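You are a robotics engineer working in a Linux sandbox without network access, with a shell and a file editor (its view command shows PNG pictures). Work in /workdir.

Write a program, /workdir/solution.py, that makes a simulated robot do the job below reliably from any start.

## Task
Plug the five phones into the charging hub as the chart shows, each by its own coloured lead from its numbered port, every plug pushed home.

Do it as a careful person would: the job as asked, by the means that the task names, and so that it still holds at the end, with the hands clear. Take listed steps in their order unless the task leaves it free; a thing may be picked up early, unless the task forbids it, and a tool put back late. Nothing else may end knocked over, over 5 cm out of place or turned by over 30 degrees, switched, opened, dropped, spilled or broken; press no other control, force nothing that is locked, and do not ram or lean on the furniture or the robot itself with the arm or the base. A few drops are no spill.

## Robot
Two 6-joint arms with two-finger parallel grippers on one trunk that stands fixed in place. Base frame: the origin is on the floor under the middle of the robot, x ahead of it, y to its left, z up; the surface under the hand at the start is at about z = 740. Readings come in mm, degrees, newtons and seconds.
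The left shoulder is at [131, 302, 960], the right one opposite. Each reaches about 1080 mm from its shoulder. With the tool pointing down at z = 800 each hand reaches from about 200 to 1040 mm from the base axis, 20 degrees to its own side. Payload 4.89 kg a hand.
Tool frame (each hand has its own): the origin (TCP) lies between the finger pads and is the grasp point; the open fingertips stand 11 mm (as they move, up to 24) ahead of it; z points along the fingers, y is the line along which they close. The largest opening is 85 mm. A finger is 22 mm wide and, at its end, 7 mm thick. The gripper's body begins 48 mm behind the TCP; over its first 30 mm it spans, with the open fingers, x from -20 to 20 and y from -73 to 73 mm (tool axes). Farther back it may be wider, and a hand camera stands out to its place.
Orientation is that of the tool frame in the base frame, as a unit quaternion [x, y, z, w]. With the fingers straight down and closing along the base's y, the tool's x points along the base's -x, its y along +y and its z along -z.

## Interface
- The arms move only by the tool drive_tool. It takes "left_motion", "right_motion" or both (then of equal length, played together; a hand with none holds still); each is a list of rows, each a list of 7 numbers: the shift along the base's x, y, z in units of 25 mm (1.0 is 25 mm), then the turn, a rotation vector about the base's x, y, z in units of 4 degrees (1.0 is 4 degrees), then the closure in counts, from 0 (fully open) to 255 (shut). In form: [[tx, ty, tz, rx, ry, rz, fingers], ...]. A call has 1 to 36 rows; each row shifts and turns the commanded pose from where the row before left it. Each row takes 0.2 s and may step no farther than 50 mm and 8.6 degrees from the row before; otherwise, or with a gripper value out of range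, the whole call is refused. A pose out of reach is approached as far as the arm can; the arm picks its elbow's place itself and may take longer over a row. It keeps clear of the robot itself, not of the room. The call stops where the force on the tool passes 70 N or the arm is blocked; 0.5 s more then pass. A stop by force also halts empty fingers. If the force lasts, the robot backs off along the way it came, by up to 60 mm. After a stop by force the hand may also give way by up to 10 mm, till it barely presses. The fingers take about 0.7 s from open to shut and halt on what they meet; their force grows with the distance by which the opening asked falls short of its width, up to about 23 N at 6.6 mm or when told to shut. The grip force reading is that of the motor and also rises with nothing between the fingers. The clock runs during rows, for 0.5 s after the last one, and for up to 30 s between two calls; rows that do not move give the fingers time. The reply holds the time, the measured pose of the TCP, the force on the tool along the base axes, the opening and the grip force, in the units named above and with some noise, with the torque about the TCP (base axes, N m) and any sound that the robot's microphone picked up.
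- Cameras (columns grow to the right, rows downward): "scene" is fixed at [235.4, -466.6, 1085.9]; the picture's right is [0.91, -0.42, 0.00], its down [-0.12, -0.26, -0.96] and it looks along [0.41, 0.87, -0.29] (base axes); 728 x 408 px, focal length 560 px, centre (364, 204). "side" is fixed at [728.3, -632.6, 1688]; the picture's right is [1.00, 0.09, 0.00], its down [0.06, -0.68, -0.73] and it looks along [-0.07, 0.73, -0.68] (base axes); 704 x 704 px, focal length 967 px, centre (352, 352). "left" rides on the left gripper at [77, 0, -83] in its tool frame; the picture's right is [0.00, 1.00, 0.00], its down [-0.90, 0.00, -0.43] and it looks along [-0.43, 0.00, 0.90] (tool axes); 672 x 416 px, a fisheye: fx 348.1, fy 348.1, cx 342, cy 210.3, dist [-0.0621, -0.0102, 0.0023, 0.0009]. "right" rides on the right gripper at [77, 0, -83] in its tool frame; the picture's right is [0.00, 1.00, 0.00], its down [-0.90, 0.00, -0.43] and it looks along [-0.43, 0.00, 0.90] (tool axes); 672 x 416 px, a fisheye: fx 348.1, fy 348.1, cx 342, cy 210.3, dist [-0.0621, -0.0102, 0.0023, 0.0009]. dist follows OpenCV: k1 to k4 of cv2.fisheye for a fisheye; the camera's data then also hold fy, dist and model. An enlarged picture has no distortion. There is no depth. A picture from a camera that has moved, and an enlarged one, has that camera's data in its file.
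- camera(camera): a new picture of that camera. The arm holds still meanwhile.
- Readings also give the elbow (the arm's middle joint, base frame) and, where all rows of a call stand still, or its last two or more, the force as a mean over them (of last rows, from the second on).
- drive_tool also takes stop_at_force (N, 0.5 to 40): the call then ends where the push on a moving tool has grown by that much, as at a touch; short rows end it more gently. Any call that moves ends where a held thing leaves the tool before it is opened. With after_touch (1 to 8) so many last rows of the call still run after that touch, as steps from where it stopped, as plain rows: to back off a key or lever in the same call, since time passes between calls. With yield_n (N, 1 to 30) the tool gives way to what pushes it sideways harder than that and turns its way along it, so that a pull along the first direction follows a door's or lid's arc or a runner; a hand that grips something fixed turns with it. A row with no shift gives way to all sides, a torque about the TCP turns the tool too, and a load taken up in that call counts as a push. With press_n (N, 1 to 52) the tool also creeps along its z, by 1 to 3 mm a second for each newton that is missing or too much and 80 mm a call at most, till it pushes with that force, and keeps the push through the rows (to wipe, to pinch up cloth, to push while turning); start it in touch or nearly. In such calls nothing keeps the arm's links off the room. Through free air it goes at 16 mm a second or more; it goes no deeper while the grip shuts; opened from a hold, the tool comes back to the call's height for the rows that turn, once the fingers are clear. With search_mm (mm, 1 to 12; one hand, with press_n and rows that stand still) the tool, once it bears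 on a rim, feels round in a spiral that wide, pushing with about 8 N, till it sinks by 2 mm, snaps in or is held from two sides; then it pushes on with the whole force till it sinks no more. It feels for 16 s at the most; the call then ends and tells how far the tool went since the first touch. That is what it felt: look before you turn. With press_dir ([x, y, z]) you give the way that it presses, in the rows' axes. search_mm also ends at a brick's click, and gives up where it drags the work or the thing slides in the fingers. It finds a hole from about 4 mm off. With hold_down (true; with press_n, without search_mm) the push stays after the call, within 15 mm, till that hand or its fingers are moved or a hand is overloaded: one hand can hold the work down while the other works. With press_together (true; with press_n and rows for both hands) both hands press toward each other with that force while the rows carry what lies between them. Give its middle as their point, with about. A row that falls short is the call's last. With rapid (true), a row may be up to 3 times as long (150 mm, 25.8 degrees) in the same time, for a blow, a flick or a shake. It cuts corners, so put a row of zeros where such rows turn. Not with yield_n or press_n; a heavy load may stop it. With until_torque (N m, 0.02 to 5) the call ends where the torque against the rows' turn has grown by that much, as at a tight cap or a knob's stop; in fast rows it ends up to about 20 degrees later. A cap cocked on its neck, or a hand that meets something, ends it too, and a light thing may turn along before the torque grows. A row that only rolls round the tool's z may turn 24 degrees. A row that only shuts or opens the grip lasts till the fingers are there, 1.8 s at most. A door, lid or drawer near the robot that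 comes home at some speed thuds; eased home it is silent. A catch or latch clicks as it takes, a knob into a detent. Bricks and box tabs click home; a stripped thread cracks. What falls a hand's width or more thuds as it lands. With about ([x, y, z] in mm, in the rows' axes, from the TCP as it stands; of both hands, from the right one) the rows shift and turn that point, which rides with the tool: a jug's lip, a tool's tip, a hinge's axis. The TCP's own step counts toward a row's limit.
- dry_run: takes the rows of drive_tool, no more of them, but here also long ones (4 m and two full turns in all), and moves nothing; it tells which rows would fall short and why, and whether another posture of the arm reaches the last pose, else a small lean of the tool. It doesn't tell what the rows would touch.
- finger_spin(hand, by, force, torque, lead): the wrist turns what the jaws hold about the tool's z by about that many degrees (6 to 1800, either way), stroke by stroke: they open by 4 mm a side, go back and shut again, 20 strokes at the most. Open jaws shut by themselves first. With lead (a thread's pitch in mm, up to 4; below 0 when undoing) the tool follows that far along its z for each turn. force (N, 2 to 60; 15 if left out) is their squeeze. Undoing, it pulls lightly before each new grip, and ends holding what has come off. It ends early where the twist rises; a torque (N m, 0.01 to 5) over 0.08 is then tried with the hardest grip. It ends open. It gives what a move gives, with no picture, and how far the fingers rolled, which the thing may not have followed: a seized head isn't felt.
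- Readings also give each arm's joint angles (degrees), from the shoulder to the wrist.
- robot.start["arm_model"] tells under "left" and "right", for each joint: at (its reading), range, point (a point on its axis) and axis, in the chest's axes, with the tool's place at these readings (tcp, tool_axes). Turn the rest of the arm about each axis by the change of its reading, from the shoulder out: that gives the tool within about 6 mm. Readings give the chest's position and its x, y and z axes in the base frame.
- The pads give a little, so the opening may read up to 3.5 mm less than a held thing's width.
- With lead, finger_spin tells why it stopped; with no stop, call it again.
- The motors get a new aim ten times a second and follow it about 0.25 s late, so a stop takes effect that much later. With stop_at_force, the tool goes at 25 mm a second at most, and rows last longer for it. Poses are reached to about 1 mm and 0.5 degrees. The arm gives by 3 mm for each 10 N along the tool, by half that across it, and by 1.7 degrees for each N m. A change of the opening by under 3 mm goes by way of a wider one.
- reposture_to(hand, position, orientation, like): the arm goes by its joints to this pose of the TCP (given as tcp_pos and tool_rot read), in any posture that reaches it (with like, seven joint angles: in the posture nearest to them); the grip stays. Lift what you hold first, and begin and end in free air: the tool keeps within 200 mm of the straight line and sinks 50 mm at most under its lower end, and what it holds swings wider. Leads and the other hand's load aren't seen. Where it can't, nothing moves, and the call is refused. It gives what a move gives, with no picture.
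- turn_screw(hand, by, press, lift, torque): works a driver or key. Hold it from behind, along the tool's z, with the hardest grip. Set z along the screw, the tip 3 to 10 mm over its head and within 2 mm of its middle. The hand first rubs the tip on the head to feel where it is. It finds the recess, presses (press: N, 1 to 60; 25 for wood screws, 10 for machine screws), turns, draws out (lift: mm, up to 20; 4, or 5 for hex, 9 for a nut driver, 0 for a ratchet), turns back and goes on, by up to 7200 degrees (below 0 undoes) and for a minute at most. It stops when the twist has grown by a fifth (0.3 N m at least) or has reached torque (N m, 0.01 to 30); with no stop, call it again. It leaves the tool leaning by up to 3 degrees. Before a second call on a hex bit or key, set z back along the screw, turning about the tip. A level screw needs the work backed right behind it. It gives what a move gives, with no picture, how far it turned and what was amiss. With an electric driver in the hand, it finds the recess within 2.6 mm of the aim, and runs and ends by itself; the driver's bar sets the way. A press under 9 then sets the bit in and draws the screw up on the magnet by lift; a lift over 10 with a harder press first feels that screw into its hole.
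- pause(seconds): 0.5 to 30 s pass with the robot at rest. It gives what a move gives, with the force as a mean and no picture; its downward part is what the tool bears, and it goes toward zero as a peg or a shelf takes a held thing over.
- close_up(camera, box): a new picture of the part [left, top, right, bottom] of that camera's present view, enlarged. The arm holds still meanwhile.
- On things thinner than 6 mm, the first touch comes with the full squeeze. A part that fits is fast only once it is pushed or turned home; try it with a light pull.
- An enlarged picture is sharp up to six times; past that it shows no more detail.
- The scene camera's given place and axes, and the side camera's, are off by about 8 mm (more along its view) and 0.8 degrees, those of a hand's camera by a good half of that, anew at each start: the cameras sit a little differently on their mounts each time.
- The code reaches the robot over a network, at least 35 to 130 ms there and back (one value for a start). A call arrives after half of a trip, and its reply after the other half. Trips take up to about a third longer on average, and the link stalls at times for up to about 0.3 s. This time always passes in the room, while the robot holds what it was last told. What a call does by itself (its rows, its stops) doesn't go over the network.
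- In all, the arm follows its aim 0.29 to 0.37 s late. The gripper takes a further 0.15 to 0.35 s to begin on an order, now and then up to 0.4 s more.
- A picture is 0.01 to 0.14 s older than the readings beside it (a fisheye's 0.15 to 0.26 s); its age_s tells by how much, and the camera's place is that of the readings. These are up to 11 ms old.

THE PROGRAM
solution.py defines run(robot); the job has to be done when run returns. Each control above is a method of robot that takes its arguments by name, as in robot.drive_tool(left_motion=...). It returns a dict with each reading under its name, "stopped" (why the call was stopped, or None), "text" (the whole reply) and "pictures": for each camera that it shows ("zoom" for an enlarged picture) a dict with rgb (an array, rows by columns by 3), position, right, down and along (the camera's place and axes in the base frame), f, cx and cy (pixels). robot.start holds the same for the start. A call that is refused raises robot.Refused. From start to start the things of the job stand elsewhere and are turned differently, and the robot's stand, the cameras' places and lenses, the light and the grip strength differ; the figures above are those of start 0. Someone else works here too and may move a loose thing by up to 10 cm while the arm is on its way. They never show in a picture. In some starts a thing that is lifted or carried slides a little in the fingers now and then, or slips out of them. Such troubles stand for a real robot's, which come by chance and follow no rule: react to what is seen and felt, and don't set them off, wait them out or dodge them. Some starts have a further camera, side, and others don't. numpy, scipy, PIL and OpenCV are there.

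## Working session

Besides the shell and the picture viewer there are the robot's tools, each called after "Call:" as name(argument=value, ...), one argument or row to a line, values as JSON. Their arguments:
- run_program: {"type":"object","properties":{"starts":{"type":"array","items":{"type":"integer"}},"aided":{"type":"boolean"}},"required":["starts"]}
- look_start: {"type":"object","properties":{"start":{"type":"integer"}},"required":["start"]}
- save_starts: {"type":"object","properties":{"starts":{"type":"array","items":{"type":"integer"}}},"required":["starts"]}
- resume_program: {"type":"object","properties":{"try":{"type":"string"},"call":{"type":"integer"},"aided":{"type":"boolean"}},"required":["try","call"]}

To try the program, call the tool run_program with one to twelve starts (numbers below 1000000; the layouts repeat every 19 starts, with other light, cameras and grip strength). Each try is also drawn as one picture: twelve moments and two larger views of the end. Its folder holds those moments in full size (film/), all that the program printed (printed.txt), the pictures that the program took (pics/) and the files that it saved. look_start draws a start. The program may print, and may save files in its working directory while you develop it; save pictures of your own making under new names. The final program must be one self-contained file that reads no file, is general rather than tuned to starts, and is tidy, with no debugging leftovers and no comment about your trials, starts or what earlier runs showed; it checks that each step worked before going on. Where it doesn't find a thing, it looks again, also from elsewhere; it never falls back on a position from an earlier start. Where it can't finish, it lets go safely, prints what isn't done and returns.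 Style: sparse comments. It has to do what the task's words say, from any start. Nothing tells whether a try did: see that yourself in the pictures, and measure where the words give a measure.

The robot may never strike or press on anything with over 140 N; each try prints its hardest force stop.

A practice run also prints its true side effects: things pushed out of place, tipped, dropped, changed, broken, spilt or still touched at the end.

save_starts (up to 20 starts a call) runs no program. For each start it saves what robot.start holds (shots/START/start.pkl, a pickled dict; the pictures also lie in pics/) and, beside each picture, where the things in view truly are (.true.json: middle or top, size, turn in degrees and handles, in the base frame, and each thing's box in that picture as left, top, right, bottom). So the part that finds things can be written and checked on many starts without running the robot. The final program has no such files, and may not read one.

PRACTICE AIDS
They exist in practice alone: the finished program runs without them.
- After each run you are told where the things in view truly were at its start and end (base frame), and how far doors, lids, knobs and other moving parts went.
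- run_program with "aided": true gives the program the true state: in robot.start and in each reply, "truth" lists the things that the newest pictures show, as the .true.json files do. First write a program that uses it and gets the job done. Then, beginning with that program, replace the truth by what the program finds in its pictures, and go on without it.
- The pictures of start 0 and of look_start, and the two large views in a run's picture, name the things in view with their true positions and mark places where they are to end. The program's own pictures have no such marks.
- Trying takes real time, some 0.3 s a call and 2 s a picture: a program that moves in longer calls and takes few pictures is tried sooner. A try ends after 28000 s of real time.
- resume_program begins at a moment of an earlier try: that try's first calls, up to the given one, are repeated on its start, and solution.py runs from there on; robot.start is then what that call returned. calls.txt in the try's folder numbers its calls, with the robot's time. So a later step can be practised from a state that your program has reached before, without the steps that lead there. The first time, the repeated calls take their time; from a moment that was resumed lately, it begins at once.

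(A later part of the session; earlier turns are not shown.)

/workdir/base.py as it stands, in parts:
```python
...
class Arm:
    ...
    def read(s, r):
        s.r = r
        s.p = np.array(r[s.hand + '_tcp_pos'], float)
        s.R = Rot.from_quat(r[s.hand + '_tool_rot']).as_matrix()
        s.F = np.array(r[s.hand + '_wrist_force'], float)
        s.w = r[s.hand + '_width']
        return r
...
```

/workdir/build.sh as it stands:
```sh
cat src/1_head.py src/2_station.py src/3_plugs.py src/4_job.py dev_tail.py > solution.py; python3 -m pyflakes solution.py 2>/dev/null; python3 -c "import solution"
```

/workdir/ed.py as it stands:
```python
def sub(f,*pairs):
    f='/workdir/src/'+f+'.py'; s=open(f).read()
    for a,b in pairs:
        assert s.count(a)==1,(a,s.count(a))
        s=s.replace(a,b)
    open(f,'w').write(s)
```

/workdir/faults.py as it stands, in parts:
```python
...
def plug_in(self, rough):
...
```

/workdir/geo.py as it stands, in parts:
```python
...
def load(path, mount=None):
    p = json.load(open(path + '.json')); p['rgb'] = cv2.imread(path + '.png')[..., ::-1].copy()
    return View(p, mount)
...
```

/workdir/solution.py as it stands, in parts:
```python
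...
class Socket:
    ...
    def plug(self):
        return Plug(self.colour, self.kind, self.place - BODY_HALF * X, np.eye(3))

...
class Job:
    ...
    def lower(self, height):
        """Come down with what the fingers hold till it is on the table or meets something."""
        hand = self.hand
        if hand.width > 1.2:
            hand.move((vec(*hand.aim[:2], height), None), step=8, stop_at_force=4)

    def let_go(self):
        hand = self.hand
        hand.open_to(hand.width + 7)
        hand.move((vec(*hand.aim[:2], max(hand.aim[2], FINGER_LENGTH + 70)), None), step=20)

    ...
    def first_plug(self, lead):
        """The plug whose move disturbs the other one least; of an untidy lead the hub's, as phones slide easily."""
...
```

```bash
cd /workdir && head -c 28000 src/4_job.py
```

```text
@dataclass(eq=False)
class Socket:
    name: str
    colour: str
    kind: Kind
    place: np.ndarray
    partner: 'Socket' = None
    filled: bool = False
    home: bool = False

    @property
    def plug(self):
        return Plug(self.colour, self.kind, self.place - BODY_HALF * X, np.eye(3))

    @property
    def side(self):
        """1 for the left one of a lead's two sockets, -1 for the right one."""
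        return np.sign(self.place[1] - self.partner.place[1])


@dataclass
class Lead:
    """A lead's loose plugs with their sockets, and its line from the first of them."""
    colour: str
    plugs: list
    sockets: list
    line: np.ndarray

    @property
    def begun(self):
        return len(self.plugs) == 1

    def legs(self, index):
        """The length from a point of the line to each end."""
        return TRACE_STEP * index, TRACE_STEP * (len(self.line) - 1 - index)

    def slack(self, index, place):
        """A place near this one where the hand can hold this point of the line without pulling on a socket."""
        if not self.begun:
            return place
        root = self.sockets[0].partner.place + vec(-BODY_HALF - BOOT_END, 0, FINGER_LENGTH)
        length = self.legs(index)[1] - 65
        height = min(place[..., 2].max() - root[2], .85 * length)
        out = (place - root) * [1, 1, 0]
        return root + height * Z + out * np.minimum(1, math.sqrt(length ** 2 - height ** 2) / norm(out)[..., None])

    def course(self, index):
        """The line's heading toward its first plug, with any loop since the socket counted in."""
        dx, dy = (self.line[:-2] - self.line[2:]).T
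        yaws = np.degrees(np.unwrap(np.arctan2(dy, dx)))
        return yaws[index - 1] - yaws[-4] + yaws[-4] % 360 - 360 * (self.sockets[0].side < 0)


def find_seated(view, socket):
    """The plug that is in a socket, all or part of the way, if there is one."""
    view.unmasked()
    for out in (0, 10, 20):
        guess = replace(socket.plug, seated=True).moved(-out * X, np.eye(3))
        plug = fit_plug([view], guess, (6, 5, .5, 2, 2, 20), (8, 6, 4, 2.5, 1.4, 1, .7))
        note('  seated', socket.name, plug.place - socket.plug.place, angles_of(plug.axes), round(plug.score, 2))
        if plug.score > .5 and abs(plug.tip[1] - socket.place[1]) < 6:
            return plug
    return None


def is_home(socket, plug):
    return plug is not None and socket.plug.place[0] - plug.place[0] < .7 and abs(plug.yaw) < 1.5


def shows_plug(views, socket):
    patch = lattice(socket.place + vec(-30, -4, 4), X, Y, 16, 9)
    return np.max([view.label_at(patch) == LABEL[socket.colour] for view in views], 0).mean() > .15


def end_plug(colour, line):
    ahead = line[-1] - line[-4]
    return Plug(colour, WIDE, vec(*line[-1], 4), turned((math.degrees(math.atan2(ahead[1], ahead[0])), 0, 0)))


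def find_lead(table, view, sockets):
    """The lead that belongs in these empty sockets."""
    colour, anchor = sockets[0].colour, sockets[0].partner
    plugs = spot_plugs(table, colour)
    if anchor.filled:
        home = replace(anchor.plug, place=view.at_height(view.project(anchor.plug.place), 4))
        plugs = [p for p in plugs if norm(p.place - home.place) > 20]
        if not plugs or plugs[0].score < .7:
            line, score = trace_cable(table, home)
            plug = min([end_plug(colour, line), *plugs], key=lambda p: norm(p.place[:2] - line[-1]) - 60 * p.score)
            return Lead(colour, [plug], sockets, line[::-1]) if score > .5 else None
    if not plugs:
        return None
    line, score = trace_cable(table, plugs[0])
    note('  trace', colour, round(score, 2), [round(norm(line[-1] - p.place[:2])) for p in plugs[1:2]], [round(float(breadth(table, p)), 1) for p in plugs[:2]])
    if not anchor.filled:
        if len(plugs) > 1 and (plugs[1].score > .75 or norm(plugs[1].place[:2] - line[-1]) < 40):
            other = breadth(table, plugs[1])
        else:
            plugs, other = [plugs[0], end_plug(colour, line)], (WIDE.width + NARROW.width) / 2 + 2.3
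        if breadth(table, plugs[0]) < other:
            sockets = sockets[::-1]
    return Lead(colour, plugs[:len(sockets)], sockets, line)


def crowding(table, lead):
    """How much the lead touches others or points the wrong way; zero if it can be plugged in as it lies."""
    along = lead.line[:12] if lead.begun else lead.line
    cost = np.sum(np.maximum(0, 1 - table.room(lead.colour, along) / 10)) / 2
    for plug in lead.plugs:
        room = table.room(lead.colour, plug.world(vec(-14, -5, 4, 12)[:, None] * X)).min()
        cost += max(0, 1 - room / 20) * 2 + (plug.score < .7)
    if not lead.begun:
        swapped = lead.sockets[0].side * (lead.plugs[0].place - lead.plugs[1].place)[1] < 30
        cost += swapped + sum(abs(plug.yaw) > 65 or plug.place[0] < -290 for plug in lead.plugs)
    return cost


def cable_grip(table, lead, hand, avoid):
    """A free stretch of cable to lift the lead by: its cost, its index on the line, and the grip."""
    middle = len(lead.line) // 2
    ideal, indices = (8, range(5, 26)) if lead.begun else (middle, range(middle - 10, middle + 11))
    own, others = table.own(lead.colour), table.others(lead.colour)
    choices = []
    for k, opening in product(indices, (20, 13)):
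        axes = turned((lead.course(k), 0, 0))
        place = vec(*lead.line[k - 1:k + 2].mean(0), -.3)
        half = opening // 2 + 10
        patch = place + lattice(vec(-14, -half, 0), X, Y, 29, 2 * half + 1) @ axes.T
        mine = table.at(own, patch)
        cost = (abs(k - ideal) / 4 + (opening < 20) + min(12, table.at(others, patch).sum() / 3)
                + min(12, mine[np.abs(np.arange(-half, half + 1)) > 7].sum() / 6) + 6 * (mine.max(0).mean() < .8)
                + max(0, place[0] + 110) / 8 + max(0, hand.station[0] + 15 - place[1]) / 10
                + norm(hand.reachable(place) - place) + sum(max(0, 12 - norm(place - spot) / 3) for spot in avoid))
        choices.append((cost, k, Grip(place, tuple(angles_of(axes)), opening)))
    return min(choices, key=lambda choice: choice[0])


def plan_lay(table, lead, index, hand):
    """Where to lay a lifted lead so that its loose plugs lie clear: cost, the hand's place, the plugs' heading."""
    low, high = hand.station
    targets = lattice(vec(-440, low + 70, 0), 10 * Y, 10 * X, int((high - low) / 10) - 8, 29).reshape(-1, 3)
    targets = targets[norm(hand.reachable(targets) - targets) < 1e-6]
    first, legs = lead.sockets[0], lead.legs(index)

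    def crowded(points, distance):
        return np.maximum(0, 1 - table.room(lead.colour, targets[:, None] + points).min(1) / distance)

    plans = []
    for yaw in first.side * vec(60, 90) if lead.begun else [0]:
        ahead = heading(yaw)
        if lead.begun:
            tips = [(legs[0] + 15) * ahead]
            cable = np.linspace(-30 * ahead, tips[0], 12)
            out = targets - first.partner.place
            above = targets + (legs[0] + 40) * Z + legs[0] / 2 * ahead
            cost = (norm(lead.slack(index, above) - above) + np.maximum(0, legs[1] - 110 - norm(out)) / 20
                    + np.abs(first.side * out[:, 1] - 60) / 40)
        else:
            tips = [vec(leg - 15, 50 * socket.side, 0) for leg, socket in zip(legs, lead.sockets)]
            cable = np.vstack([np.linspace(tip * [0, .4, 0], tip * Y + 45 * X, 5) for tip in tips]
                              + [np.linspace(tip * Y + 45 * X, tip, 12) for tip in tips])
            lane = (first.place[1] + first.partner.place[1]) / 2
            cost = np.abs(targets[:, 1] - lane) / 60 + np.abs(targets[:, 0] + 385) / 50
        cost += 5 * crowded(cable, 22)
        for tip in tips:
            x, y, _ = (targets + tip).T
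            cost += 6 * crowded(np.linspace(tip - 25 * ahead, tip, 3), 38)
            cost += np.maximum(0, x + 130) / 10 + np.maximum(0, low + 20 - y) / 10 + np.maximum(0, y - high - 40) / 10
        plans.append((cost.min(), targets[cost.argmin()], yaw))
    return min(plans, key=lambda plan: plan[0])


class Job:
    def __init__(self, robot):
        self.robot = robot
        self.hand = Hand(robot, 'left')
        self.sockets = []
        self.setbacks, self.shifts = Counter(), Counter()
        self.stuck, self.bad_grips = set(), []
        self.table = None

    def open_sockets(self, colour=None):
        return [s for s in self.sockets if not s.filled and colour in (None, s.colour)]

    def find_station(self):
        hand = self.hand
        Hand(self.robot, 'right').travel(vec(380, -360, 350), (0, 0, 0))
        for y, yaw in ((330, 0), (330, 25), (130, 0), (530, 0), (130, -25), (-70, 0)):
            hand.shift_frame((ROUGH_TABLE * Z - hand.origin) @ hand.frame, -angles_of(hand.frame)[0])
            hand.travel(vec(500, y, 290), (yaw, 40, 0), rest=2)
            view = hand.look_wide()
            score, place, turn = find_hub(view)
            note('hub', score, place, turn)
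            if score > .55:
                table = place + lattice(vec(-150, -150, 0), 3 * Y, 3 * X, 100, 35) @ turned((turn, 0, 0)).T
                grey = np.median(view.sample(table)[view.sees(table)], 0)
                hand.balance *= np.clip(grey.mean() / grey, .8, 1.25)
                hand.shift_frame(place, turn)
                if calibrate(hand):
                    note('calibrated', hand.origin, angles_of(hand.frame), hand.mount, hand.balance)
                    return
        raise GiveUp('the hub was not found')

    def read_plan(self):
        hand = self.hand
        chart = None
        for yaw, distance in ((0, 400), (15, 370), (-15, 430), (0, 470)):
            hand.face(vec(200, 0, 130), (yaw, 45, 0), distance)
            chart = read_chart(hand.look_at(vec(200, 0, 130), 200))
            if chart:
                break
        else:
            raise GiveUp('the chart could not be read')
        for yaw, pitch in ((0, 25), (0, 8), (0, 42), (12, 20), (-12, 30)):
            phones = find_phones(hand, (yaw, pitch, 0))
            if len(phones) == len(chart):
                break
        else:
            raise GiveUp('the phones were not all found')
        order = match_colours([patch for _, patch in chart], [colour for _, colour in phones])
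        for k, ((colour, _), place) in enumerate(zip(chart, hub_ports(vec(0, 0, PORT_HEIGHT, 0)))):
            port = Socket(f'the {colour} lead in port {k + 1}', colour, WIDE, place)
            port.partner = Socket(f'the {colour} lead in its phone', colour, NARROW, phones[order[k]][0], port)
            self.sockets += [port, port.partner]
        ys = [s.place[1] for s in self.sockets]
        hand.station = (min(ys) - 45, max(ys) + 45)
        note('plan', [(s.colour, s.place.round(1).tolist()) for s in self.sockets if s.kind is NARROW])

    def fixed_points(self):
        """The tops of the hub, the phones and the plugs that are home."""
        low, high = self.hand.station
        points = lattice(vec(-.5, low, PHONE_TOP), 3 * Y, 3 * X, int((high - low) / 3), 20).reshape(-1, 3)
        points[np.abs(points[:, 1]) < 112, 2] = HUB_HEIGHT
        plugs = [lattice(s.place + vec(-36, -8, 4), 4 * Y, 4 * X, 5, 9).reshape(-1, 3) for s in self.sockets if s.filled]
        return np.vstack([points, *plugs])

    def survey(self):
        """The leads that aren't home yet, seen from high above; from elsewhere too if one is missing."""
        hand = self.hand
        low, high = hand.station
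        hand.closure = 0
        for x, y in ((-210, 0), (-240, 130), (-240, -130)):
            hand.place_eye(vec(x, (low + high) / 2 + 20 + y, 620), (0, -13, 0))
            views = [hand.enlarge([left, 0, left + 220, 250]) for left in (132 - y / 2, 332 - y / 2)]
            self.table = Map(views, (-490, low - 70), (500, int(high - low) + 200))
            note('survey', self.robot.n)
            for socket in self.sockets:
                if socket.filled != shows_plug(views, socket):
                    self.check(socket)
            empty = filter(None, map(self.open_sockets, HUES))
            leads = [find_lead(self.table, views[0], sockets) for sockets in empty]
            if all(leads):
                break
        self.table.lines = {lead.colour: lead.line for lead in leads if lead}
        return [lead for lead in leads if lead]

    def look_closely(self, place):
        views = []
        for x, y in ((-95, 0), (-25, 65), (-25, -65)):
            self.hand.place_eye(vec(place[0] + x, place[1] + y, 200), (0, 0, 0))
            views.append(self.hand.look_at(place, 80))
        return views

    def look_at_held(self, held, spread=(4, 1, .8, 1, 6, 1)):
        """Measure how the plug sits between the fingers; the plug is None if it isn't there."""
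        hand = self.hand
        view = hand.look_at(hand.p + hand.axes @ vec(4, 0, -20), 26).unmasked()
        plug = fit_plug([view], held.carried_by(hand), spread, (6, 4, 2.5, 1.4, 1, .7))
        held = plug.relative_to(hand)
        note('  held', held.place, angles_of(held.axes), round(plug.score, 2), 'w', hand.width)
        return view, held if plug.score > .5 else None

    def close_on(self, grip):
        """Come down on a grip and shut the fingers; False if something was in their way."""
        hand = self.hand
        _, pitch, roll = np.abs(np.sin(np.radians(grip.angles)))
        tips = grip.place + (.6 + FINGER_HALF * pitch + (grip.opening / 2 + FINGER_THICKNESS) * roll) * Z
        goal = tips + FINGER_LENGTH * turned(grip.angles)[:, 2]
        hand.open_to(grip.opening)
        hand.travel(goal + 22 * Z, grip.angles, level=70)
        hand.settle(goal + 22 * Z, (1, 1, 3))
        hand.move((hand.aim + (goal - hand.p) * Z, None), step=4, stop_at_force=5)
        note('  down', hand.p - goal, hand.force, hand.reply['stopped'])
        if not hand.reply['stopped'] and norm(hand.force) < 3:
            hand.settle(goal, (1.2, 1.2, .9), 3)
        if norm(hand.p - goal) > 5 or hand.p[2] > goal[2] + 2.2:
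            return False
        hand.open_to(0)
        note('  width', hand.width)
        return True

    def lower(self, height):
        """Come down with what the fingers hold till it is on the table or meets something."""
        hand = self.hand
        if hand.width > 1.2:
            hand.move((vec(*hand.aim[:2], height), None), step=8, stop_at_force=4)

    def let_go(self):
        hand = self.hand
        hand.open_to(hand.width + 7)
        hand.move((vec(*hand.aim[:2], max(hand.aim[2], FINGER_LENGTH + 70)), None), step=20)

    def shift(self, lead, index, grip, target, yaw):
        """Lift the lead by its cable till its loose plugs hang free, and lay it down with them pointing this way."""
        hand = self.hand
        note('shift', lead.colour, index, grip, target, yaw, 't', hand.reply['time_s'], 'call', self.robot.n)
        turn = yaw - lead.course(index) if lead.begun else wrap(90 * lead.sockets[0].side - grip.angles[0])

        def strain(start):
            outward = (grip.place[1] < -200) * (start > 0) + (target[1] < -200) * (start + turn > 0)
            return 3 * max(abs(start), EASY_YAW) + max(abs(start + turn), EASY_YAW) + 10 * outward + abs(start) / 100

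        start = min(wrap(grip.angles[0] + vec(0, 180)), key=strain)
        grip.angles, angles = (start, 0, 0), (np.clip(start + turn, -EASY_YAW, EASY_YAW), 0, 0)
        done = self.close_on(grip) and 1.2 < hand.width < CABLE + 1.3
        if done:
            leg = max(lead.legs(index)[:len(lead.plugs)])
            back = grip.place - np.mean([plug.place for plug in lead.plugs], 0)
            end = lead.slack(index, target + (FINGER_LENGTH + 2) * Z)
            over = end + (leg - 15) * heading(yaw)
            hand.move((hand.aim + 5 * Z, None))
            drawn = vec(*(hand.aim + back / norm(back) * leg / 4)[:2], end[2])
            high = [hand.reachable(lead.slack(index, p + (leg + rise) * Z)) for p, rise in ((drawn, 55), (over, 55), (over, 15))]
            way = [(hand.aim + 20 * Z, None), (high[0], None), (high[1], angles), (high[2], None), (end + 6 * Z, None)]
            done = hand.move(*way, step=12, stop_at_force=TUG)
            note('  carried', done, hand.p, hand.width, hand.force, hand.reply['stopped'])
            self.lower(end[2] + 1)
        self.let_go()
        if not done:
            self.bad_grips.append(grip.place)
        return done

    def grip_yaw(self, plug):
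        """The hand's heading for a plug, wound the way its cable runs; the other way only as a last resort."""
        side = next(s.side for s in self.open_sockets(plug.colour) if s.kind is plug.kind)
        yaw = wrap(plug.yaw - 45 * side) + 45 * side
        if self.setbacks[plug.colour] > 3 and abs(self.hand.nearest_yaw(plug.place, yaw) - yaw) > MAX_SKEW:
            yaw -= 360 * np.sign(yaw)
        return self.hand.nearest_yaw(plug.place, yaw)

    def take(self, rough):
        """Pick up the plug near a rough place; returns its socket and its pose in the hand, or None."""
        hand = self.hand
        sockets = self.open_sockets(rough.colour)
        views = self.look_closely(rough.place)
        plug = locate_plug(views, rough, [s.kind for s in sockets])
        if plug is None:
            note('  not located')
            return None
        note('  located', plug.kind.name, plug.place, angles_of(plug.axes), round(plug.score, 2))
        if abs(plug.place[2] - plug.kind.height / 2) < 1 and np.all(np.abs(angles_of(plug.axes)[1:]) < [3, 12]):
            plug.place[2] = plug.kind.height / 2
        points = lead_points(views, plug.place)
        yaw = self.grip_yaw(plug)
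        grip = plan_grip(plug, yaw, points, self.fixed_points())
        if grip is None and self.setbacks[plug.colour] > 3:  # let the fingers press hanging cables down
            grip = plan_grip(plug, yaw, np.minimum(points, [np.inf, np.inf, CABLE, np.inf]), self.fixed_points())
        note('  grip', grip)
        if grip is None:
            return None
        closed, roll = self.close_on(grip), angles_of(plug.axes)[2]
        if closed and abs(roll) > 12 and 1.2 < hand.width - plug.kind.width < 2.6:  # caught across its corners
            closed = self.close_on(Grip(grip.place, (*grip.angles[:2], np.sign(roll) * 13), hand.width + 6))
        if not closed or hand.width < NARROW.height - 1.2 or hand.width > WIDE.width + 1.2:
            self.let_go()
            return None
        guess = plug.relative_to(hand)
        socket = next((s for s in sockets if self.holds(s.kind)), None)
        if socket is None and hand.width > WIDE.height + 1 or not self.lift(plug, points):
            self.let_go()
            return None
        if socket is None:
            self.lay_down(plug.colour, 40 * (-1) ** self.setbacks[plug.colour])
            return None
        axes = turned((0, angles_of(guess.axes)[1], 0))
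        note('  guess', guess.place, angles_of(guess.axes))
        held = self.look_at_held(Plug(plug.colour, socket.kind, guess.place * [1, 0, 1], axes, gripped=True))[1]
        if not self.sits_well(held):
            self.lay_down(plug.colour)
            return None
        return socket, held

    def holds(self, kind):
        return abs(self.hand.width - kind.width) < 1.3

    def sits_well(self, held):
        """Whether the plug can go home like this without the fingers meeting the socket's face."""
        if held is None or not self.holds(held.kind):
            return False
        pitch = angles_of(held.axes)[1]
        return -30 < pitch < 8 and -.6 + max(0, pitch) / 3 < held.place[0] < 10

    def lift(self, plug, points):
        """Draw the plug out from under whatever is over its nose, then raise it."""
        hand = self.hand
        others = points[points[:, 3] != LABEL[plug.colour], :2]
        poses = []
        if plug.tip[0] > -14:
            poses.append((hand.aim + vec(-plug.tip[0] - 20, 0, 3), None))
        elif norm(others - plug.tip[:2]).min(initial=99) < 11:
            poses.append((hand.aim - 15 * heading(plug.yaw) + 1.5 * Z, None))
        start = poses[-1][0] if poses else hand.aim
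        return hand.move(*poses, (vec(*start[:2], CARRY_HEIGHT + 20), None), step=15, rest=2)

    def lay_down(self, colour, roll=0):
        """Put the held plug on a clear patch of the table, pointing at the hub and rolled by so much."""
        hand = self.hand
        low, high = hand.station
        spots = lattice(vec(-250, low + 30, 0), 10 * Y, 10 * X, int((high - low) / 10), 17).reshape(-1, 3)
        cost = norm((spots - hand.p)[:, :2]) / 8 - np.minimum(self.table.room(colour, spots), 40)
        for socket in self.sockets:
            if socket.filled and socket.colour == colour:
                cost += np.maximum(0, norm(spots - socket.place) - .75 * CABLE_LENGTH)
                cost += np.maximum(0, 70 + socket.side * (spots - socket.place)[:, 1]) / 2
        angles = (0, 0, roll)
        spot = spots[cost.argmin()] + FINGER_LENGTH * turned(angles)[:, 2]
        note('  lay down', spot, roll)
        hand.move((vec(*spot[:2], hand.aim[2]), angles), step=20, stop_at_force=6)
        self.lower(spot[2] + 1 + abs(roll) / 6)
        self.let_go()

    def stand_off(self, socket, held, gap):
        """The hand's pose that puts the plug's tip this far before the socket."""
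        angles = (0, -angles_of(held.axes)[1], 0)
        return socket.place - gap * X - turned(angles) @ held.tip, angles

    def bring(self, socket, held):
        hand = self.hand
        goal, angles = self.stand_off(socket, held, STAND_OFF)
        above = goal + (CARRY_HEIGHT - PORT_HEIGHT) * Z
        way = [(above - 25 * X, angles), (above, None), (goal, None)]
        return hand.move(*way, step=20, rest=2, stop_at_force=6) and self.holds(held.kind)

    def push(self, socket, held):
        """Push the plug along the socket's axis; True if it went home."""
        hand = self.hand
        hand.heard = ''

        def short():
            return socket.plug.place[0] - held.carried_by(hand).place[0]

        hand.move((hand.aim + (short() + 11) * X, None), step=1.5, stop_at_force=PUSH)
        note('  pushed: short', round(short(), 2), hand.p - socket.place, hand.force, hand.heard, hand.reply['stopped'])
        if -6 < short() < 1.2 or 'snap' in hand.heard:
            self.ease()
            return True
        hand.move((self.stand_off(socket, held, STAND_OFF)[0], None), rest=2)
        return False

    def ease(self):
        hand = self.hand
        for _ in range(3):
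            if norm(hand.force + [2, 0, 0]) > 4.5:
                hand.move((hand.aim + (hand.force + [2, 0, 0]) / [5.5, 7, 5], None))

    def insert(self, socket, held):
        hand = self.hand
        for reach in (4, 4, 6, 8, 8):
            view, held = self.look_at_held(held)
            if not self.sits_well(held):
                return False
            seen, contrast = find_socket(view, socket.place, socket.kind, reach)
            seen = view.at_height(view.project(seen), PORT_HEIGHT)
            note('  socket', seen - socket.place, round(contrast, 2))
            if contrast > .12:
                socket.place = seen
            goal, angles = self.stand_off(socket, held, 3)
            hand.move((hand.aim + goal - hand.p, angles))
            hand.settle(goal, (1.5, .45, .45))
            note('  aligned', hand.p - goal)
            if self.push(socket, held):
                return True
        return False

    def withdraw(self, socket):
        hand = self.hand
        note('  failed', hand.width, hand.reply['stopped'])
        hand.move((hand.aim - 12 * X, None), (vec(hand.aim[0] - 15, hand.aim[1], CARRY_HEIGHT + 20), None))
        if hand.width > 1.2:
            self.lay_down(socket.colour)

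    def reseat(self, socket, plug):
        """Straighten a plug that has been pulled askew or part of the way out, and push it home again."""
        hand = self.hand
        note('reseat', socket.name, 'call', self.robot.n)
        place = vec(min(plug.place[0], -BODY_HALF), *socket.place[1:])
        aside = abs(plug.world(-BODY_HALF * X)[1] - place[1])
        grip = Grip(place - vec(3, 0, 5), (0, 0, 0), socket.kind.width + 9 + 2 * min(aside, 6))
        if self.close_on(grip) and self.holds(socket.kind):
            held = replace(socket.plug, place=place, gripped=True).relative_to(hand)
            if not self.push(socket, held) and not self.insert(socket, held):
                return self.withdraw(socket)
        self.let_go()

    def check(self, socket):
        """Look at a socket from above and put its plug right if it isn't home; True if it was."""
        hand = self.hand
        note('check', socket.name, self.robot.n)
        for attempt, y in enumerate((0, 25, -25)):
            hand.closure = 0
            hand.place_eye(socket.plug.place + vec(-18, y, 200), (0, -20, 0))
            plug = find_seated(hand.look_at(socket.plug.place - 6 * X, 40), socket)
            socket.filled, socket.home = plug is not None, is_home(socket, plug)
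            if socket.home:
                return attempt == 0
            if plug and attempt < 2:
                self.reseat(socket, plug)
        return False

    def plug_in(self, rough):
        hand = self.hand
        note('take', rough.colour, rough.place, 't', hand.reply['time_s'], 'call', self.robot.n)
        taken = self.take(rough)
        if taken is None:
            return False
        socket, held = taken
        if not (self.bring(socket, held) and self.insert(socket, held)):
            self.withdraw(socket)
            return False
        hand.open_to(socket.kind.width + 9)
        socket.filled = socket.home = is_home(socket, find_seated(hand.look_at(socket.plug.place, 30), socket))
        hand.move((hand.aim + 45 * Z, None), step=20)
        if not socket.home:
            self.check(socket)
        return socket.filled

    def first_plug(self, lead):
        """The plug whose move disturbs the other one least; of an untidy lead the hub's, as phones slide easily."""
        if lead.begun:
            return lead.plugs[0]
        if crowding(self.table, lead) >= 1:
            return lead.plugs[lead.sockets[1].kind is WIDE]

        def cost(k):
            socket, other = lead.sockets[k], lead.plugs[1 - k]
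            apart = socket.side * (socket.place - other.place)[1]
            return norm(socket.place - other.place) + 5 * max(0, 60 - apart) + 300 * (lead.plugs[k].score < .7)

        return lead.plugs[min((0, 1), key=cost)]

    def sweeps(self, lead, leads):
        """How many plugs of other leads lie where this one will pass."""
        ends = [s.place[:2] + [x, 0] for s in self.sockets if s.colour == lead.colour for x in (0, -90)]
        hull = cv2.convexHull(np.vstack([lead.line, *ends]).astype(np.float32))
        return sum(cv2.pointPolygonTest(hull, tuple(plug.place[:2]), True) > -20
                   for other in leads if other is not lead for plug in other.plugs)

    def next_step(self, leads):
        """Plug in a lead that lies clear, the one that is begun first; else lay one clear."""
        options = []
        for lead in leads:
            colour = lead.colour
            crowded = crowding(self.table, lead)
            cost = 3 * self.setbacks[colour] - 12 * lead.begun
            looped = lead.begun and abs(lead.course(2)) > EASY_YAW
            if colour not in self.stuck and (self.shifts[colour] > 2 or not looped and (crowded < .15 or lead.begun)):
                options.append((cost + crowded + .8 * self.sweeps(lead, leads), lead, None))
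            else:
                held, index, grip = cable_grip(self.table, lead, self.hand, self.bad_grips)
                laid, target, yaw = plan_lay(self.table, lead, index, self.hand)
                options.append((cost + 1 + held + laid / 2 + self.shifts[colour], lead, (index, grip, target, yaw)))
            note('  option', colour, 'crowded', round(crowded, 2), 'cost', round(options[-1][0], 1), [(p.place[:2].round().tolist(), round(p.yaw), round(float(p.score), 2))
```

```bash
cd /workdir && tail -c +28001 src/4_job.py; cat dev_tail.py; cat faults.py faults2.py; cat ed.py
```

```text
 for p in lead.plugs])
        _, lead, shift = min(options, key=lambda option: option[0])
        if shift:
            self.shifts[lead.colour] += 1
            done = self.shift(lead, *shift)
            self.stuck.discard(lead.colour)
            if lead.begun:
                self.check(lead.sockets[0].partner)
        else:
            done = self.plug_in(self.first_plug(lead))
            if not done:
                self.stuck.add(lead.colour)
        self.setbacks[lead.colour] += not done

    def work(self):
        self.find_station()
        self.read_plan()
        steps = 0
        for _ in range(4):
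            while self.open_sockets() and steps < MAX_STEPS:
                leads = [lead for lead in self.survey() if self.setbacks[lead.colour] < MAX_SETBACKS]
                if not leads:
                    break
                self.next_step(leads)
                steps += 1
            if all([self.check(socket) for socket in sorted(self.sockets, key=lambda s: s.place[1])]):
                return

    def stand_clear(self):
        """Put down whatever is still held and raise the hand."""
        hand = self.hand
        hand.aim, hand.angles = hand.p.copy(), angles_of(hand.axes)
        if hand.closure == 255:
            self.lower(FINGER_LENGTH + 2)
            self.let_go()
        hand.move((vec(*hand.aim[:2], max(hand.aim[2], 250)), None))


def run(robot):
    job = Job(robot)
    try:
        job.work()
    except (GiveUp, robot.Refused) as reason:
        print('Stopped:', reason)
    finally:
        job.stand_clear()
    missing = [socket.name for socket in job.sockets if not socket.home] if job.sockets else ['all five leads']
    print('Not done: ' + ', '.join(missing) if missing else 'All ten plugs are home.')
    note('end', dict(+job.setbacks), dict(job.shifts))


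# ---- development only ----
import pickle as _pk, time as _time, traceback as _tb
np.set_printoptions(suppress=True, precision=2, linewidth=170)
_notes = []
def note(*a):
    if not _notes: _notes.append(open('notes.txt', 'w'))
    print(*a, file=_notes[0], flush=True)
class _Log:
    def __init__(s, robot):
        s._r, s.start, s.Refused, s.n = robot, robot.start, robot.Refused, 0
        s._f = open('log.pkl', 'wb'); s._put('start', {}, robot.start)
    def _put(s, name, kw, r):
        q = dict(r); q['pictures'] = {c: dict(p, rgb=cv2.imencode('.png', p['rgb'])[1].tobytes()) for c, p in r.get('pictures', {}).items()}
        _pk.dump((name, kw, q), s._f); s._f.flush()
    def __getattr__(s, name):
        def call(**kw):
            r = getattr(s._r, name)(**kw); s.n += 1; s._put(name, kw, r); return r
        return call
_run = run
def run(robot):
    t = _time.time(); log = _Log(robot)
    try: _run(log)
    except Exception: print(_tb.format_exc())
    print('wall', round(_time.time() - t), 'cpu', round(_time.process_time()), 'calls', log.n)

# ---- fault injection ----
_count = Counter()
def _slip_in(hand, fraction):
    drive = hand.drive
    def d(rows, **o):
        hand.drive = drive
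        k = int(len(rows) * fraction)
        if not drive(rows[:k], **o): return False
        drive([[0] * 6 + [170]]); drive([[0] * 6 + [255]])
        note('  FAULT slip at', hand.p)
        return drive(rows[k:], **o)
    return d
_bring, _plug_in, _move = Job.bring, Job.plug_in, Hand.move
def bring(self, socket, held):
    _count['bring'] += 1
    if _count['bring'] in FAULT_BRING: self.hand.drive = _slip_in(self.hand, FAULT_BRING[_count['bring']])
    return _bring(self, socket, held)
Job.bring = bring
def move(self, *poses, **o):
    if o.get('stop_at_force') == TUG:
        _count['shift'] += 1
        if _count['shift'] in FAULT_SHIFT: self.drive = _slip_in(self, FAULT_SHIFT[_count['shift']])
    return _move(self, *poses, **o)
Hand.move = move
_insert = Job.insert
def insert(self, socket, held):
    r = _insert(self, socket, held)
    if r: _count['insert'] += 1; self.last = socket
    return r
Job.insert = insert
def plug_in(self, rough):
    before = _count['insert']
    r = _plug_in(self, rough)
    if r and _count['insert'] != before and _count['insert'] in FAULT_PULL:
        s = self.last; hand = self.hand
        self.close_on(Grip(s.plug.place - vec(3, 0, 5), (0, 0, 0), s.kind.width + 9))
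        hand.move((hand.aim - FAULT_PULL[_count['insert']] * X, None), step=2)
        note('  FAULT pulled', s.name, hand.heard); self.let_go()
    return r
Job.plug_in = plug_in
_next = Job.next_step
def next_step(self, leads):
    for lead in leads:
        if lead.begun and lead.colour in FAULT_BACK and not _count[lead.colour]:
            _count[lead.colour] = 1
            _, index, grip = cable_grip(self.table, lead, self.hand, [])
            side = lead.sockets[0].side
            note('FAULT backwards')
            self.shift(lead, index, grip, lead.sockets[0].partner.place * Y + vec(-255, 60 * side, 0), side * FAULT_BACK[lead.colour])
            self.shifts[lead.colour] = 3
            return
        if not lead.begun and lead.colour in FAULT_SWAP and not _count[lead.colour] and len(leads) <= 2:
            _count[lead.colour] = 1
            _, index, grip = cable_grip(self.table, lead, self.hand, [])
            _, target, yaw = plan_lay(self.table, lead, index, self.hand)
            lead.sockets = lead.sockets[::-1]
            note('FAULT swapped')
            self.shift(lead, index, grip, target, yaw)
            self.shifts[lead.colour] = 3
            return
    if len(leads) > 2: leads = [l for l in leads if l.colour not in FAULT_SWAP]
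    _next(self, leads)
Job.next_step = next_step
def sub(f,*pairs):
    f='/workdir/src/'+f+'.py'; s=open(f).read()
    for a,b in pairs:
        assert s.count(a)==1,(a,s.count(a))
        s=s.replace(a,b)
    open(f,'w').write(s)
```

```bash
cd /workdir && ls runs | tail -8 && grep -n -E "^take orange|^shift orange|located|lay down|width|FAULT" runs/020_start4001/notes.txt | tail -70
```

```text
019_start4000
019_start4001
019_start4002
019_start4005
020_start4000
020_start4001
020_start4005
020_start4007
356:  located narrow [-302.37 -146.23    6.6 ] [-124.31   -0.4    74.34] 0.67
359:  width 7.3
360:  lay down [-240.   -170.44   18.39] 40
364:shift orange 6 Grip(place=array([-254.92, -110.2 ,   -0.3 ]), angles=(np.float64(-97.00000000000007), np.float64(-0.0), np.float64(0.0)), opening=20) [-300.   -145.02    0.  ] -60.0 t 1235.4 call 505
366:  width 2.0
373:take orange [-303.   -122.02    4.  ] t 1275.2 call 521
374:  located narrow [-301.39 -122.62    6.03] [-129.15    0.03   77.32] 0.67
377:  width 7.4
378:  lay down [-240.   -139.59   18.39] -40
382:shift orange 7 Grip(place=array([-250.68, -114.89,   -0.3 ]), angles=(np.float64(-131.50000000000003), np.float64(-0.0), np.float64(0.0)), opening=20) [-290.   -145.02    0.  ] -60.0 t 1315.5 call 539
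384:  width 2.4
391:take orange [-289.   -137.02    4.  ] t 1355.7 call 554
392:  located narrow [-287.58 -137.14    5.1 ] [-103.82   -1.34   85.42] 0.69
395:  width 7.7
396:  lay down [-240.   -170.44   18.39] 40
400:shift orange 6 Grip(place=array([-254.74, -107.68,   -0.3 ]), angles=(np.float64(-101.5), np.float64(-0.0), np.float64(0.0)), opening=20) [-300.   -145.02    0.  ] -60.0 t 1394.3 call 572
402:  width 2.4
409:take orange [-294.   -125.02    4.  ] t 1434.0 call 587
410:  located narrow [-292.88 -124.43    6.45] [-122.93    0.09   89.96] 0.74
413:  width 7.3
414:  lay down [-240.   -139.59   18.39] -40
418:shift orange 7 Grip(place=array([-250.06, -116.27,   -0.3 ]), angles=(np.float64(-136.0), np.float64(-0.0), np.float64(0.0)), opening=20) [-290.   -145.02    0.  ] -60.0 t 1473.3 call 605
420:  width 2.4
427:take orange [-296.   -142.02    4.  ] t 1513.5 call 620
428:  located narrow [-294.48 -142.19    6.16] [-121.59    0.56   88.2 ] 0.75
431:  width 7.6
432:  lay down [-240.   -170.44   18.39] 40
436:shift orange 5 Grip(place=array([-251.96, -116.21,   -0.3 ]), angles=(np.float64(-84.50000000000007), np.float64(-0.0), np.float64(0.0)), opening=20) [-310.   -145.02    0.  ] -60.0 t 1553.5 call 638
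438:  width 2.4
445:take orange [-311.   -145.02    4.  ] t 1588.7 call 652
446:  located narrow [-308.97 -144.71    5.98] [-113.45   -1.03   84.17] 0.77
449:  width 7.9
450:  lay down [-240.   -139.59   18.39] -40
454:shift orange 6 Grip(place=array([-252.71, -118.45,   -0.3 ]), angles=(np.float64(-117.99999999999999), np.float64(-0.0), np.float64(0.0)), opening=20) [-300.   -145.02    0.  ] -60.0 t 1627.8 call 670
456:  width 1.8
463:take orange [-292.   -150.02    4.  ] t 1667.5 call 686
464:  located narrow [-291.15 -151.04    6.01] [-100.62   -0.99   86.52] 0.85
467:  width 7.5
468:  lay down [-240.   -170.44   18.39] 40
472:shift orange 5 Grip(place=array([-248.95, -116.63,   -0.3 ]), angles=(np.float64(-80.0), np.float64(-0.0), np.float64(0.0)), opening=20) [-310.   -145.02    0.  ] -60.0 t 1706.5 call 705
474:  width 2.3
481:take orange [-303.   -146.02    4.  ] t 1742.3 call 720
482:  located narrow [-301.78 -147.28    5.43] [-107.17   -1.19   85.61] 0.82
485:  width 7.4
486:  lay down [-240.   -139.59   18.39] -40
490:shift orange 5 Grip(place=array([-260.16, -128.94,   -0.3 ]), angles=(np.float64(-79.99999999999983), np.float64(-0.0), np.float64(0.0)), opening=20) [-310.   -145.02    0.  ] -60.0 t 1782.8 call 740
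492:  width 2.2
499:take orange [-299.   -146.02    4.  ] t 1818.4 call 755
500:  located narrow [-298.22 -146.75    6.13] [-103.51   -1.04   86.03] 0.87
503:  width 7.6
504:  lay down [-240.   -170.44   18.39] 40
508:shift orange 11 Grip(place=array([-226.58, -107.15,   -0.3 ]), angles=(np.float64(132.5), np.float64(-0.0), np.float64(0.0)), opening=20) [-250.   -145.02    0.  ] -60.0 t 1858.2 call 775
510:  width 2.0
517:take orange [-272.   -125.02    4.  ] t 1906.4 call 791
518:  located narrow [-272.11 -124.05    6.37] [-62.83   1.04  82.59] 0.79
521:  width 7.5
522:  lay down [-240.   -139.59   18.39] -40
526:shift orange 8 Grip(place=array([-277.28, -121.31,   -0.3 ]), angles=(np.float64(-119.00000000000003), np.float64(-0.0), np.float64(0.0)), opening=20) [-280.   -145.02    0.  ] -60.0 t 1942.0 call 809
528:  width 2.3
535:take orange [-265.   -137.02    4.  ] t 1983.8 call 824
536:  located narrow [-264.33 -136.53    7.  ] [-49.79  -0.39  53.38] 0.9
539:  width 7.5
540:  lay down [-240.   -170.44   18.39] 40
544:shift orange 7 Grip(place=array([-277.36, -122.17,   -0.3 ]), angles=(np.float64(-82.0), np.float64(-0.0), np.float64(0.0)), opening=20) [-290.   -145.02    0.  ] -60.0 t 2018.8 call 843
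546:  width 2.0
553:take orange [-280.   -130.02    4.  ] t 2056.0 call 858
554:  located narrow [-278.68 -131.23    7.08] [-69.44  -0.51  51.39] 0.76
557:  width 13.3
561:  lay down [ -90.   -315.02   24.  ] 0
582:  width 16.1
```

```bash
cd /workdir && cp -r src src_020 && python3 - <<'E'
from ed import sub
sub('4_job',
("self.setbacks, self.shifts = Counter(), Counter()","self.setbacks, self.shifts, self.laid = Counter(), Counter(), Counter()"),
("40 * (-1) ** self.setbacks[plug.colour]","40 * (-1) ** self.laid[plug.colour]"),
("""        self.lower(spot[2] + 1 + abs(roll) / 6)
        self.let_go()
""","""        self.lower(spot[2] + 1 + abs(roll) / 6)
        self.let_go()
        self.laid[colour] += 1
        if self.laid[colour] % 3:
            self.stuck.discard(colour)
"""),
("""            done = self.plug_in(self.first_plug(lead))
            if not done:
                self.stuck.add(lead.colour)
""","""            self.stuck.add(lead.colour)
            done = self.plug_in(self.first_plug(lead))
            if done:
                self.stuck.discard(lead.colour)
"""))
E
sh build.sh; cat faults.py faults2.py >> solution.py; cat >> solution.py <<'E'
FAULT_BRING={3:.4}
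FAULT_SHIFT={1:.7}
FAULT_PULL={}
FAULT_BACK={}
FAULT_SWAP=('orange',)
E
python3 -c "import solution"; rm -rf runs/*/pics; df -h . | tail -1
```

```text
/dev/vda        252G  5.2G   76G   7% /
```

Call:
run_program(
  starts=[4001,4000],
)

```text
start 4001: the program ran to its end; ended at 1111 s after 472 calls; force stops 0; side effects: none; picture: runs/021_start4001/film.png
truly, at the start (base frame, mm): red charging lead middle [504.0, 484.0, 743.0]; wide red plug middle [598.0, 433.0, 744.0], turned -98.0 degrees; narrow red plug middle [608.0, 508.0, 744.0], turned -98.0 degrees; green charging lead middle [585.0, 495.0, 742.0]; wide green plug middle [691.0, 504.0, 744.0], turned -106.0 degrees; narrow green plug middle [669.0, 431.0, 744.0], turned -106.0 degrees; blue charging lead middle [561.0, 261.0, 743.0]; wide blue plug middle [667.0, 301.0, 745.0], turned -56.0 degrees; narrow blue plug middle [609.0, 347.0, 744.0], turned -52.0 degrees; yellow charging lead middle [564.0, 240.0, 744.0]; wide yellow plug middle [684.0, 239.0, 744.0], turned -111.0 degrees; narrow yellow plug middle [623.0, 162.0, 744.0], turned -109.0 degrees; orange charging lead middle [561.0, 64.0, 742.0]; wide orange plug middle [666.0, 42.0, 744.0], turned -123.0 degrees; narrow orange plug middle [624.0, -21.0, 744.0], turned -123.0 degrees; spray pump middle [520.0, -80.0, 784.0], turned -90.0 degrees
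truly, at the end (base frame, mm): red charging lead middle [626.0, 486.0, 758.0]; wide red plug middle [712.0, 385.0, 776.0], turned -90.0 degrees; narrow red plug middle [711.0, 585.0, 776.0], turned -90.0 degrees; green charging lead middle [633.0, 306.0, 765.0]; wide green plug middle [712.0, 425.0, 776.0], turned -90.0 degrees; narrow green plug middle [711.0, 185.0, 776.0], turned -90.0 degrees; blue charging lead middle [626.0, 406.0, 761.0]; wide blue plug middle [712.0, 305.0, 776.0], turned -90.0 degrees; narrow blue plug middle [711.0, 505.0, 776.0], turned -90.0 degrees; yellow charging lead middle [636.0, 228.0, 759.0]; wide yellow plug middle [712.0, 345.0, 776.0], turned -90.0 degrees; narrow yellow plug middle [711.0, 105.0, 776.0], turned -90.0 degrees; orange charging lead middle [681.0, 136.0, 788.0]; wide orange plug middle [712.0, 265.0, 776.0], turned 90.0 degrees; narrow orange plug middle [711.0, 25.0, 776.0], turned -90.0 degrees; white customer phone middle [795.0, 585.0, 776.0], turned -90.0 degrees
All ten plugs are home.
wall 1285 cpu 37 calls 472

start 4000: the program ran to its end; ended at 949 s after 435 calls; force stops 0; side effects: none; picture: runs/021_start4000/film.png
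truly, at the start (base frame, mm): red charging lead middle [618.0, 649.0, 742.0]; wide red plug middle [702.0, 583.0, 744.0], turned -107.0 degrees; narrow red plug middle [724.0, 656.0, 744.0], turned -107.0 degrees; green charging lead middle [490.0, 444.0, 742.0]; wide green plug middle [598.0, 444.0, 744.0], turned -111.0 degrees; narrow green plug middle [570.0, 373.0, 744.0], turned -111.0 degrees; blue charging lead middle [599.0, 253.0, 742.0]; wide blue plug middle [682.0, 180.0, 744.0], turned -81.0 degrees; narrow blue plug middle [669.0, 255.0, 744.0], turned -81.0 degrees; yellow charging lead middle [526.0, 304.0, 742.0]; wide yellow plug middle [634.0, 310.0, 744.0], turned -108.0 degrees; narrow yellow plug middle [609.0, 238.0, 744.0], turned -108.0 degrees; orange charging lead middle [429.0, 181.0, 742.0]; wide orange plug middle [536.0, 165.0, 744.0], turned -119.0 degrees; narrow orange plug middle [497.0, 99.0, 744.0], turned -119.0 degrees; spray pump middle [520.0, -80.0, 784.0], turned -90.0 degrees
truly, at the end (base frame, mm): red charging lead middle [625.0, 485.0, 759.0]; wide red plug middle [712.0, 385.0, 776.0], turned -90.0 degrees; narrow red plug middle [711.0, 584.0, 776.0], turned -90.0 degrees; green charging lead middle [634.0, 306.0, 761.0]; wide green plug middle [712.0, 425.0, 776.0], turned -90.0 degrees; narrow green plug middle [711.0, 186.0, 776.0], turned -90.0 degrees; blue charging lead middle [640.0, 422.0, 762.0]; wide blue plug middle [712.0, 305.0, 776.0], turned -90.0 degrees; narrow blue plug middle [711.0, 505.0, 776.0], turned -90.0 degrees; yellow charging lead middle [634.0, 226.0, 761.0]; wide yellow plug middle [712.0, 345.0, 776.0], turned -90.0 degrees; narrow yellow plug middle [711.0, 105.0, 776.0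], turned -90.0 degrees; orange charging lead middle [694.0, 130.0, 794.0]; wide orange plug middle [712.0, 265.0, 777.0], turned 90.0 degrees; narrow orange plug middle [711.0, 25.0, 777.0], turned -90.0 degrees; white customer phone middle [795.0, 585.0, 776.0], turned -90.0 degrees
All ten plugs are home.
wall 1091 cpu 31 calls 435
```

```bash
cd /workdir && cat > final.py <<'E'
import re
s=''.join(open(f'/workdir/src/{n}.py').read() for n in ('1_head','2_station','3_plugs','4_job'))
s=''.join(l for l in s.splitlines(True) if not re.match(r'\s*note\(',l))
open('/workdir/solution.py','w').write(s)
E
python3 final.py; python3 -m pyflakes solution.py; python3 -c "import solution"; grep -n "note\|robot\.n\b\|print(" solution.py; awk 'length>120{print FILENAME": "FNR": "length}' solution.py; wc solution.py; grep -n "#" solution.py
python3 - <<'E'
import ast,re
src=open('/workdir/solution.py').read(); t=ast.parse(src)
names=set()
for n in ast.walk(t):
    if isinstance(n,(ast.FunctionDef,ast.ClassDef)): names.add(n.name)
    if isinstance(n,ast.Attribute) and isinstance(n.ctx,ast.Store): names.add(n.attr)
for n in t.body:
    if isinstance(n,ast.Assign):
        for x in ast.walk(n.targets[0]):
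            if isinstance(x,ast.Name): names.add(x.id)
for n in sorted(names):
    if len(re.findall(r'\b'+n+r'\b',src))<2: print('unused',n)
for f in ast.walk(t):
    if isinstance(f,ast.FunctionDef):
        loads={x.id for x in ast.walk(f) if isinstance(x,ast.Name) and isinstance(x.ctx,ast.Load)}
        stores={x.id for x in ast.walk(f) if isinstance(x,ast.Name) and isinstance(x.ctx,ast.Store)}|{a.arg for a in f.args.args}
        u=stores-loads-{'_','self'}
        if u: print(f.name,u)
E
```

```text
1337:        print('Stopped:', reason)
1341:    print('Not done: ' + ', '.join(missing) if missing else 'All ten plugs are home.')
solution.py: 337: 121
solution.py: 430: 125
solution.py: 737: 121
solution.py: 981: 121
solution.py: 1065: 129
 1341  7774 61708 solution.py
110:    h[glare & (h > 25)] -= 9  # overexposed orange leans toward yellow
509:        if plug.gripped:  # the pads mirror the colour of its sides
511:        if plug.seated:  # and so does the face around the socket
651:    best = np.argmax(scores - 2 * bends)  # at a crossing the smoother way is the true one
1095:        if grip is None and self.setbacks[plug.colour] > 3:  # let the fingers press hanging cables down
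1100:        if closed and abs(roll) > 12 and 1.2 < hand.width - plug.kind.width < 2.6:  # caught across its corners
unused run
python3.13: No module named pyflakes
```

```bash
cd /workdir && python3 - <<'E'
import json,glob,os
for d in sorted(glob.glob('shots/*'),key=lambda p:int(os.path.basename(p)))[:19]:
    things={}
    for f in glob.glob(d+'/**/*.true.json',recursive=True):
        j=json.load(open(f))
        for t in (j if isinstance(j,list) else j.get('things',[])):
            things[t.get('name')]=t
    print(os.path.basename(d),[(n,t.get('middle') or t.get('top'),t.get('size')) for n,t in things.items() if not any(k in n for k in('plug','lead','phone'))])
E
```

```text
0 [('spray pump', None, [24.0, 24.0, 73.0])]
1 [('spray pump', None, [24.0, 24.0, 73.0])]
2 [('spray pump', None, [24.0, 24.0, 73.0])]
3 [('spray pump', None, [24.0, 24.0, 73.0])]
4 [('spray pump', None, [24.0, 24.0, 73.0])]
5 [('spray pump', None, [24.0, 24.0, 73.0])]
6 [('spray pump', None, [24.0, 24.0, 73.0])]
7 [('spray pump', None, [24.0, 24.0, 73.0])]
8 [('spray pump', None, [24.0, 24.0, 73.0])]
9 [('spray pump', None, [24.0, 24.0, 73.0])]
10 [('spray pump', None, [24.0, 24.0, 73.0])]
11 [('spray pump', None, [24.0, 24.0, 73.0])]
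12 [('spray pump', None, [24.0, 24.0, 73.0])]
13 [('spray pump', None, [24.0, 24.0, 73.0])]
14 [('spray pump', None, [24.0, 24.0, 73.0])]
15 [('spray pump', None, [24.0, 24.0, 73.0])]
16 [('spray pump', None, [24.0, 24.0, 73.0])]
17 [('spray pump', None, [24.0, 24.0, 73.0])]
18 [('spray pump', None, [24.0, 24.0, 73.0])]
```

```bash
cd /workdir && python3 - <<'E'
import json,glob,os
for d in sorted(glob.glob('shots/*'),key=lambda p:int(os.path.basename(p)))[:19]:
    things={}
    for f in glob.glob(d+'/**/*.true.json',recursive=True):
        j=json.load(open(f))
        for t in (j if isinstance(j,list) else j.get('things',[])):
            things[t.get('name')]=t
    print(os.path.basename(d),{k:v for k,v in things['spray pump'].items() if 'box' not in k and k!='name'},[ (n,list(t.values())[1]) for n,t in things.items() if 'phone' in n or 'hub' in n][:1])
E
grep -n "^import\|^from" solution.py; for w in math Counter dataclass replace cached_property product cv2 map_coordinates least_squares linear_sum_assignment Rotation; do echo $w $(grep -c "\b$w\b" solution.py); done
```

```text
0 {'centre': [520.0, -80.0, 784.0], 'size': [24.0, 24.0, 73.0], 'yaw': -90.0, 'tilt': 0, 'foot_top_z': [748.0, 821.0]} []
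1 {'centre': [520.0, -80.0, 784.0], 'size': [24.0, 24.0, 73.0], 'yaw': -90.0, 'tilt': 0, 'foot_top_z': [748.0, 821.0]} []
2 {'centre': [520.0, -80.0, 784.0], 'size': [24.0, 24.0, 73.0], 'yaw': -90.0, 'tilt': 0, 'foot_top_z': [748.0, 821.0]} []
3 {'centre': [520.0, -130.0, 784.0], 'size': [24.0, 24.0, 73.0], 'yaw': -90.0, 'tilt': 0, 'foot_top_z': [748.0, 821.0]} []
4 {'centre': [520.0, -80.0, 784.0], 'size': [24.0, 24.0, 73.0], 'yaw': -90.0, 'tilt': 0, 'foot_top_z': [748.0, 821.0]} []
5 {'centre': [520.0, -80.0, 784.0], 'size': [24.0, 24.0, 73.0], 'yaw': -90.0, 'tilt': 0, 'foot_top_z': [748.0, 821.0]} []
6 {'centre': [520.0, -80.0, 784.0], 'size': [24.0, 24.0, 73.0], 'yaw': -90.0, 'tilt': 0, 'foot_top_z': [748.0, 821.0]} []
7 {'centre': [620.0, -30.0, 784.0], 'size': [24.0, 24.0, 73.0], 'yaw': -90.0, 'tilt': 0, 'foot_top_z': [748.0, 821.0]} []
8 {'centre': [620.0, -30.0, 784.0], 'size': [24.0, 24.0, 73.0], 'yaw': -90.0, 'tilt': 0, 'foot_top_z': [748.0, 821.0]} []
9 {'centre': [570.0, -80.0, 784.0], 'size': [24.0, 24.0, 73.0], 'yaw': -90.0, 'tilt': 0, 'foot_top_z': [748.0, 821.0]} []
10 {'centre': [520.0, -80.0, 784.0], 'size': [24.0, 24.0, 73.0], 'yaw': -90.0, 'tilt': 0, 'foot_top_z': [748.0, 821.0]} []
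11 {'centre': [520.0, -80.0, 784.0], 'size': [24.0, 24.0, 73.0], 'yaw': -90.0, 'tilt': 0, 'foot_top_z': [748.0, 821.0]} []
12 {'centre': [520.0, -80.0, 784.0], 'size': [24.0, 24.0, 73.0], 'yaw': -90.0, 'tilt': 0, 'foot_top_z': [748.0, 821.0]} []
13 {'centre': [570.0, -80.0, 784.0], 'size': [24.0, 24.0, 73.0], 'yaw': -90.0, 'tilt': 0, 'foot_top_z': [748.0, 821.0]} []
14 {'centre': [520.0, -80.0, 784.0], 'size': [24.0, 24.0, 73.0], 'yaw': -90.0, 'tilt': 0, 'foot_top_z': [748.0, 821.0]} []
15 {'centre': [520.0, -80.0, 784.0], 'size': [24.0, 24.0, 73.0], 'yaw': -90.0, 'tilt': 0, 'foot_top_z': [748.0, 821.0]} []
16 {'centre': [520.0, -80.0, 784.0], 'size': [24.0, 24.0, 73.0], 'yaw': -90.0, 'tilt': 0, 'foot_top_z': [748.0, 821.0]} []
17 {'centre': [520.0, -80.0, 784.0], 'size': [24.0, 24.0, 73.0], 'yaw': -90.0, 'tilt': 0, 'foot_top_z': [748.0, 821.0]} []
18 {'centre': [620.0, -80.0, 784.0], 'size': [24.0, 24.0, 73.0], 'yaw': -90.0, 'tilt': 0, 'foot_top_z': [748.0, 821.0]} []
6:import math
7:from collections import Counter
8:from dataclasses import dataclass, replace
9:from functools import cached_property
10:from itertools import product
12:import cv2
13:import numpy as np
14:from scipy.ndimage import map_coordinates
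15:from scipy.optimize import least_squares, linear_sum_assignment
16:from scipy.spatial.transform import Rotation
math 9
Counter 2
dataclass 6
replace 7
cached_property 2
product 10
cv2 27
map_coordinates 2
least_squares 2
linear_sum_assignment 2
Rotation 8
```

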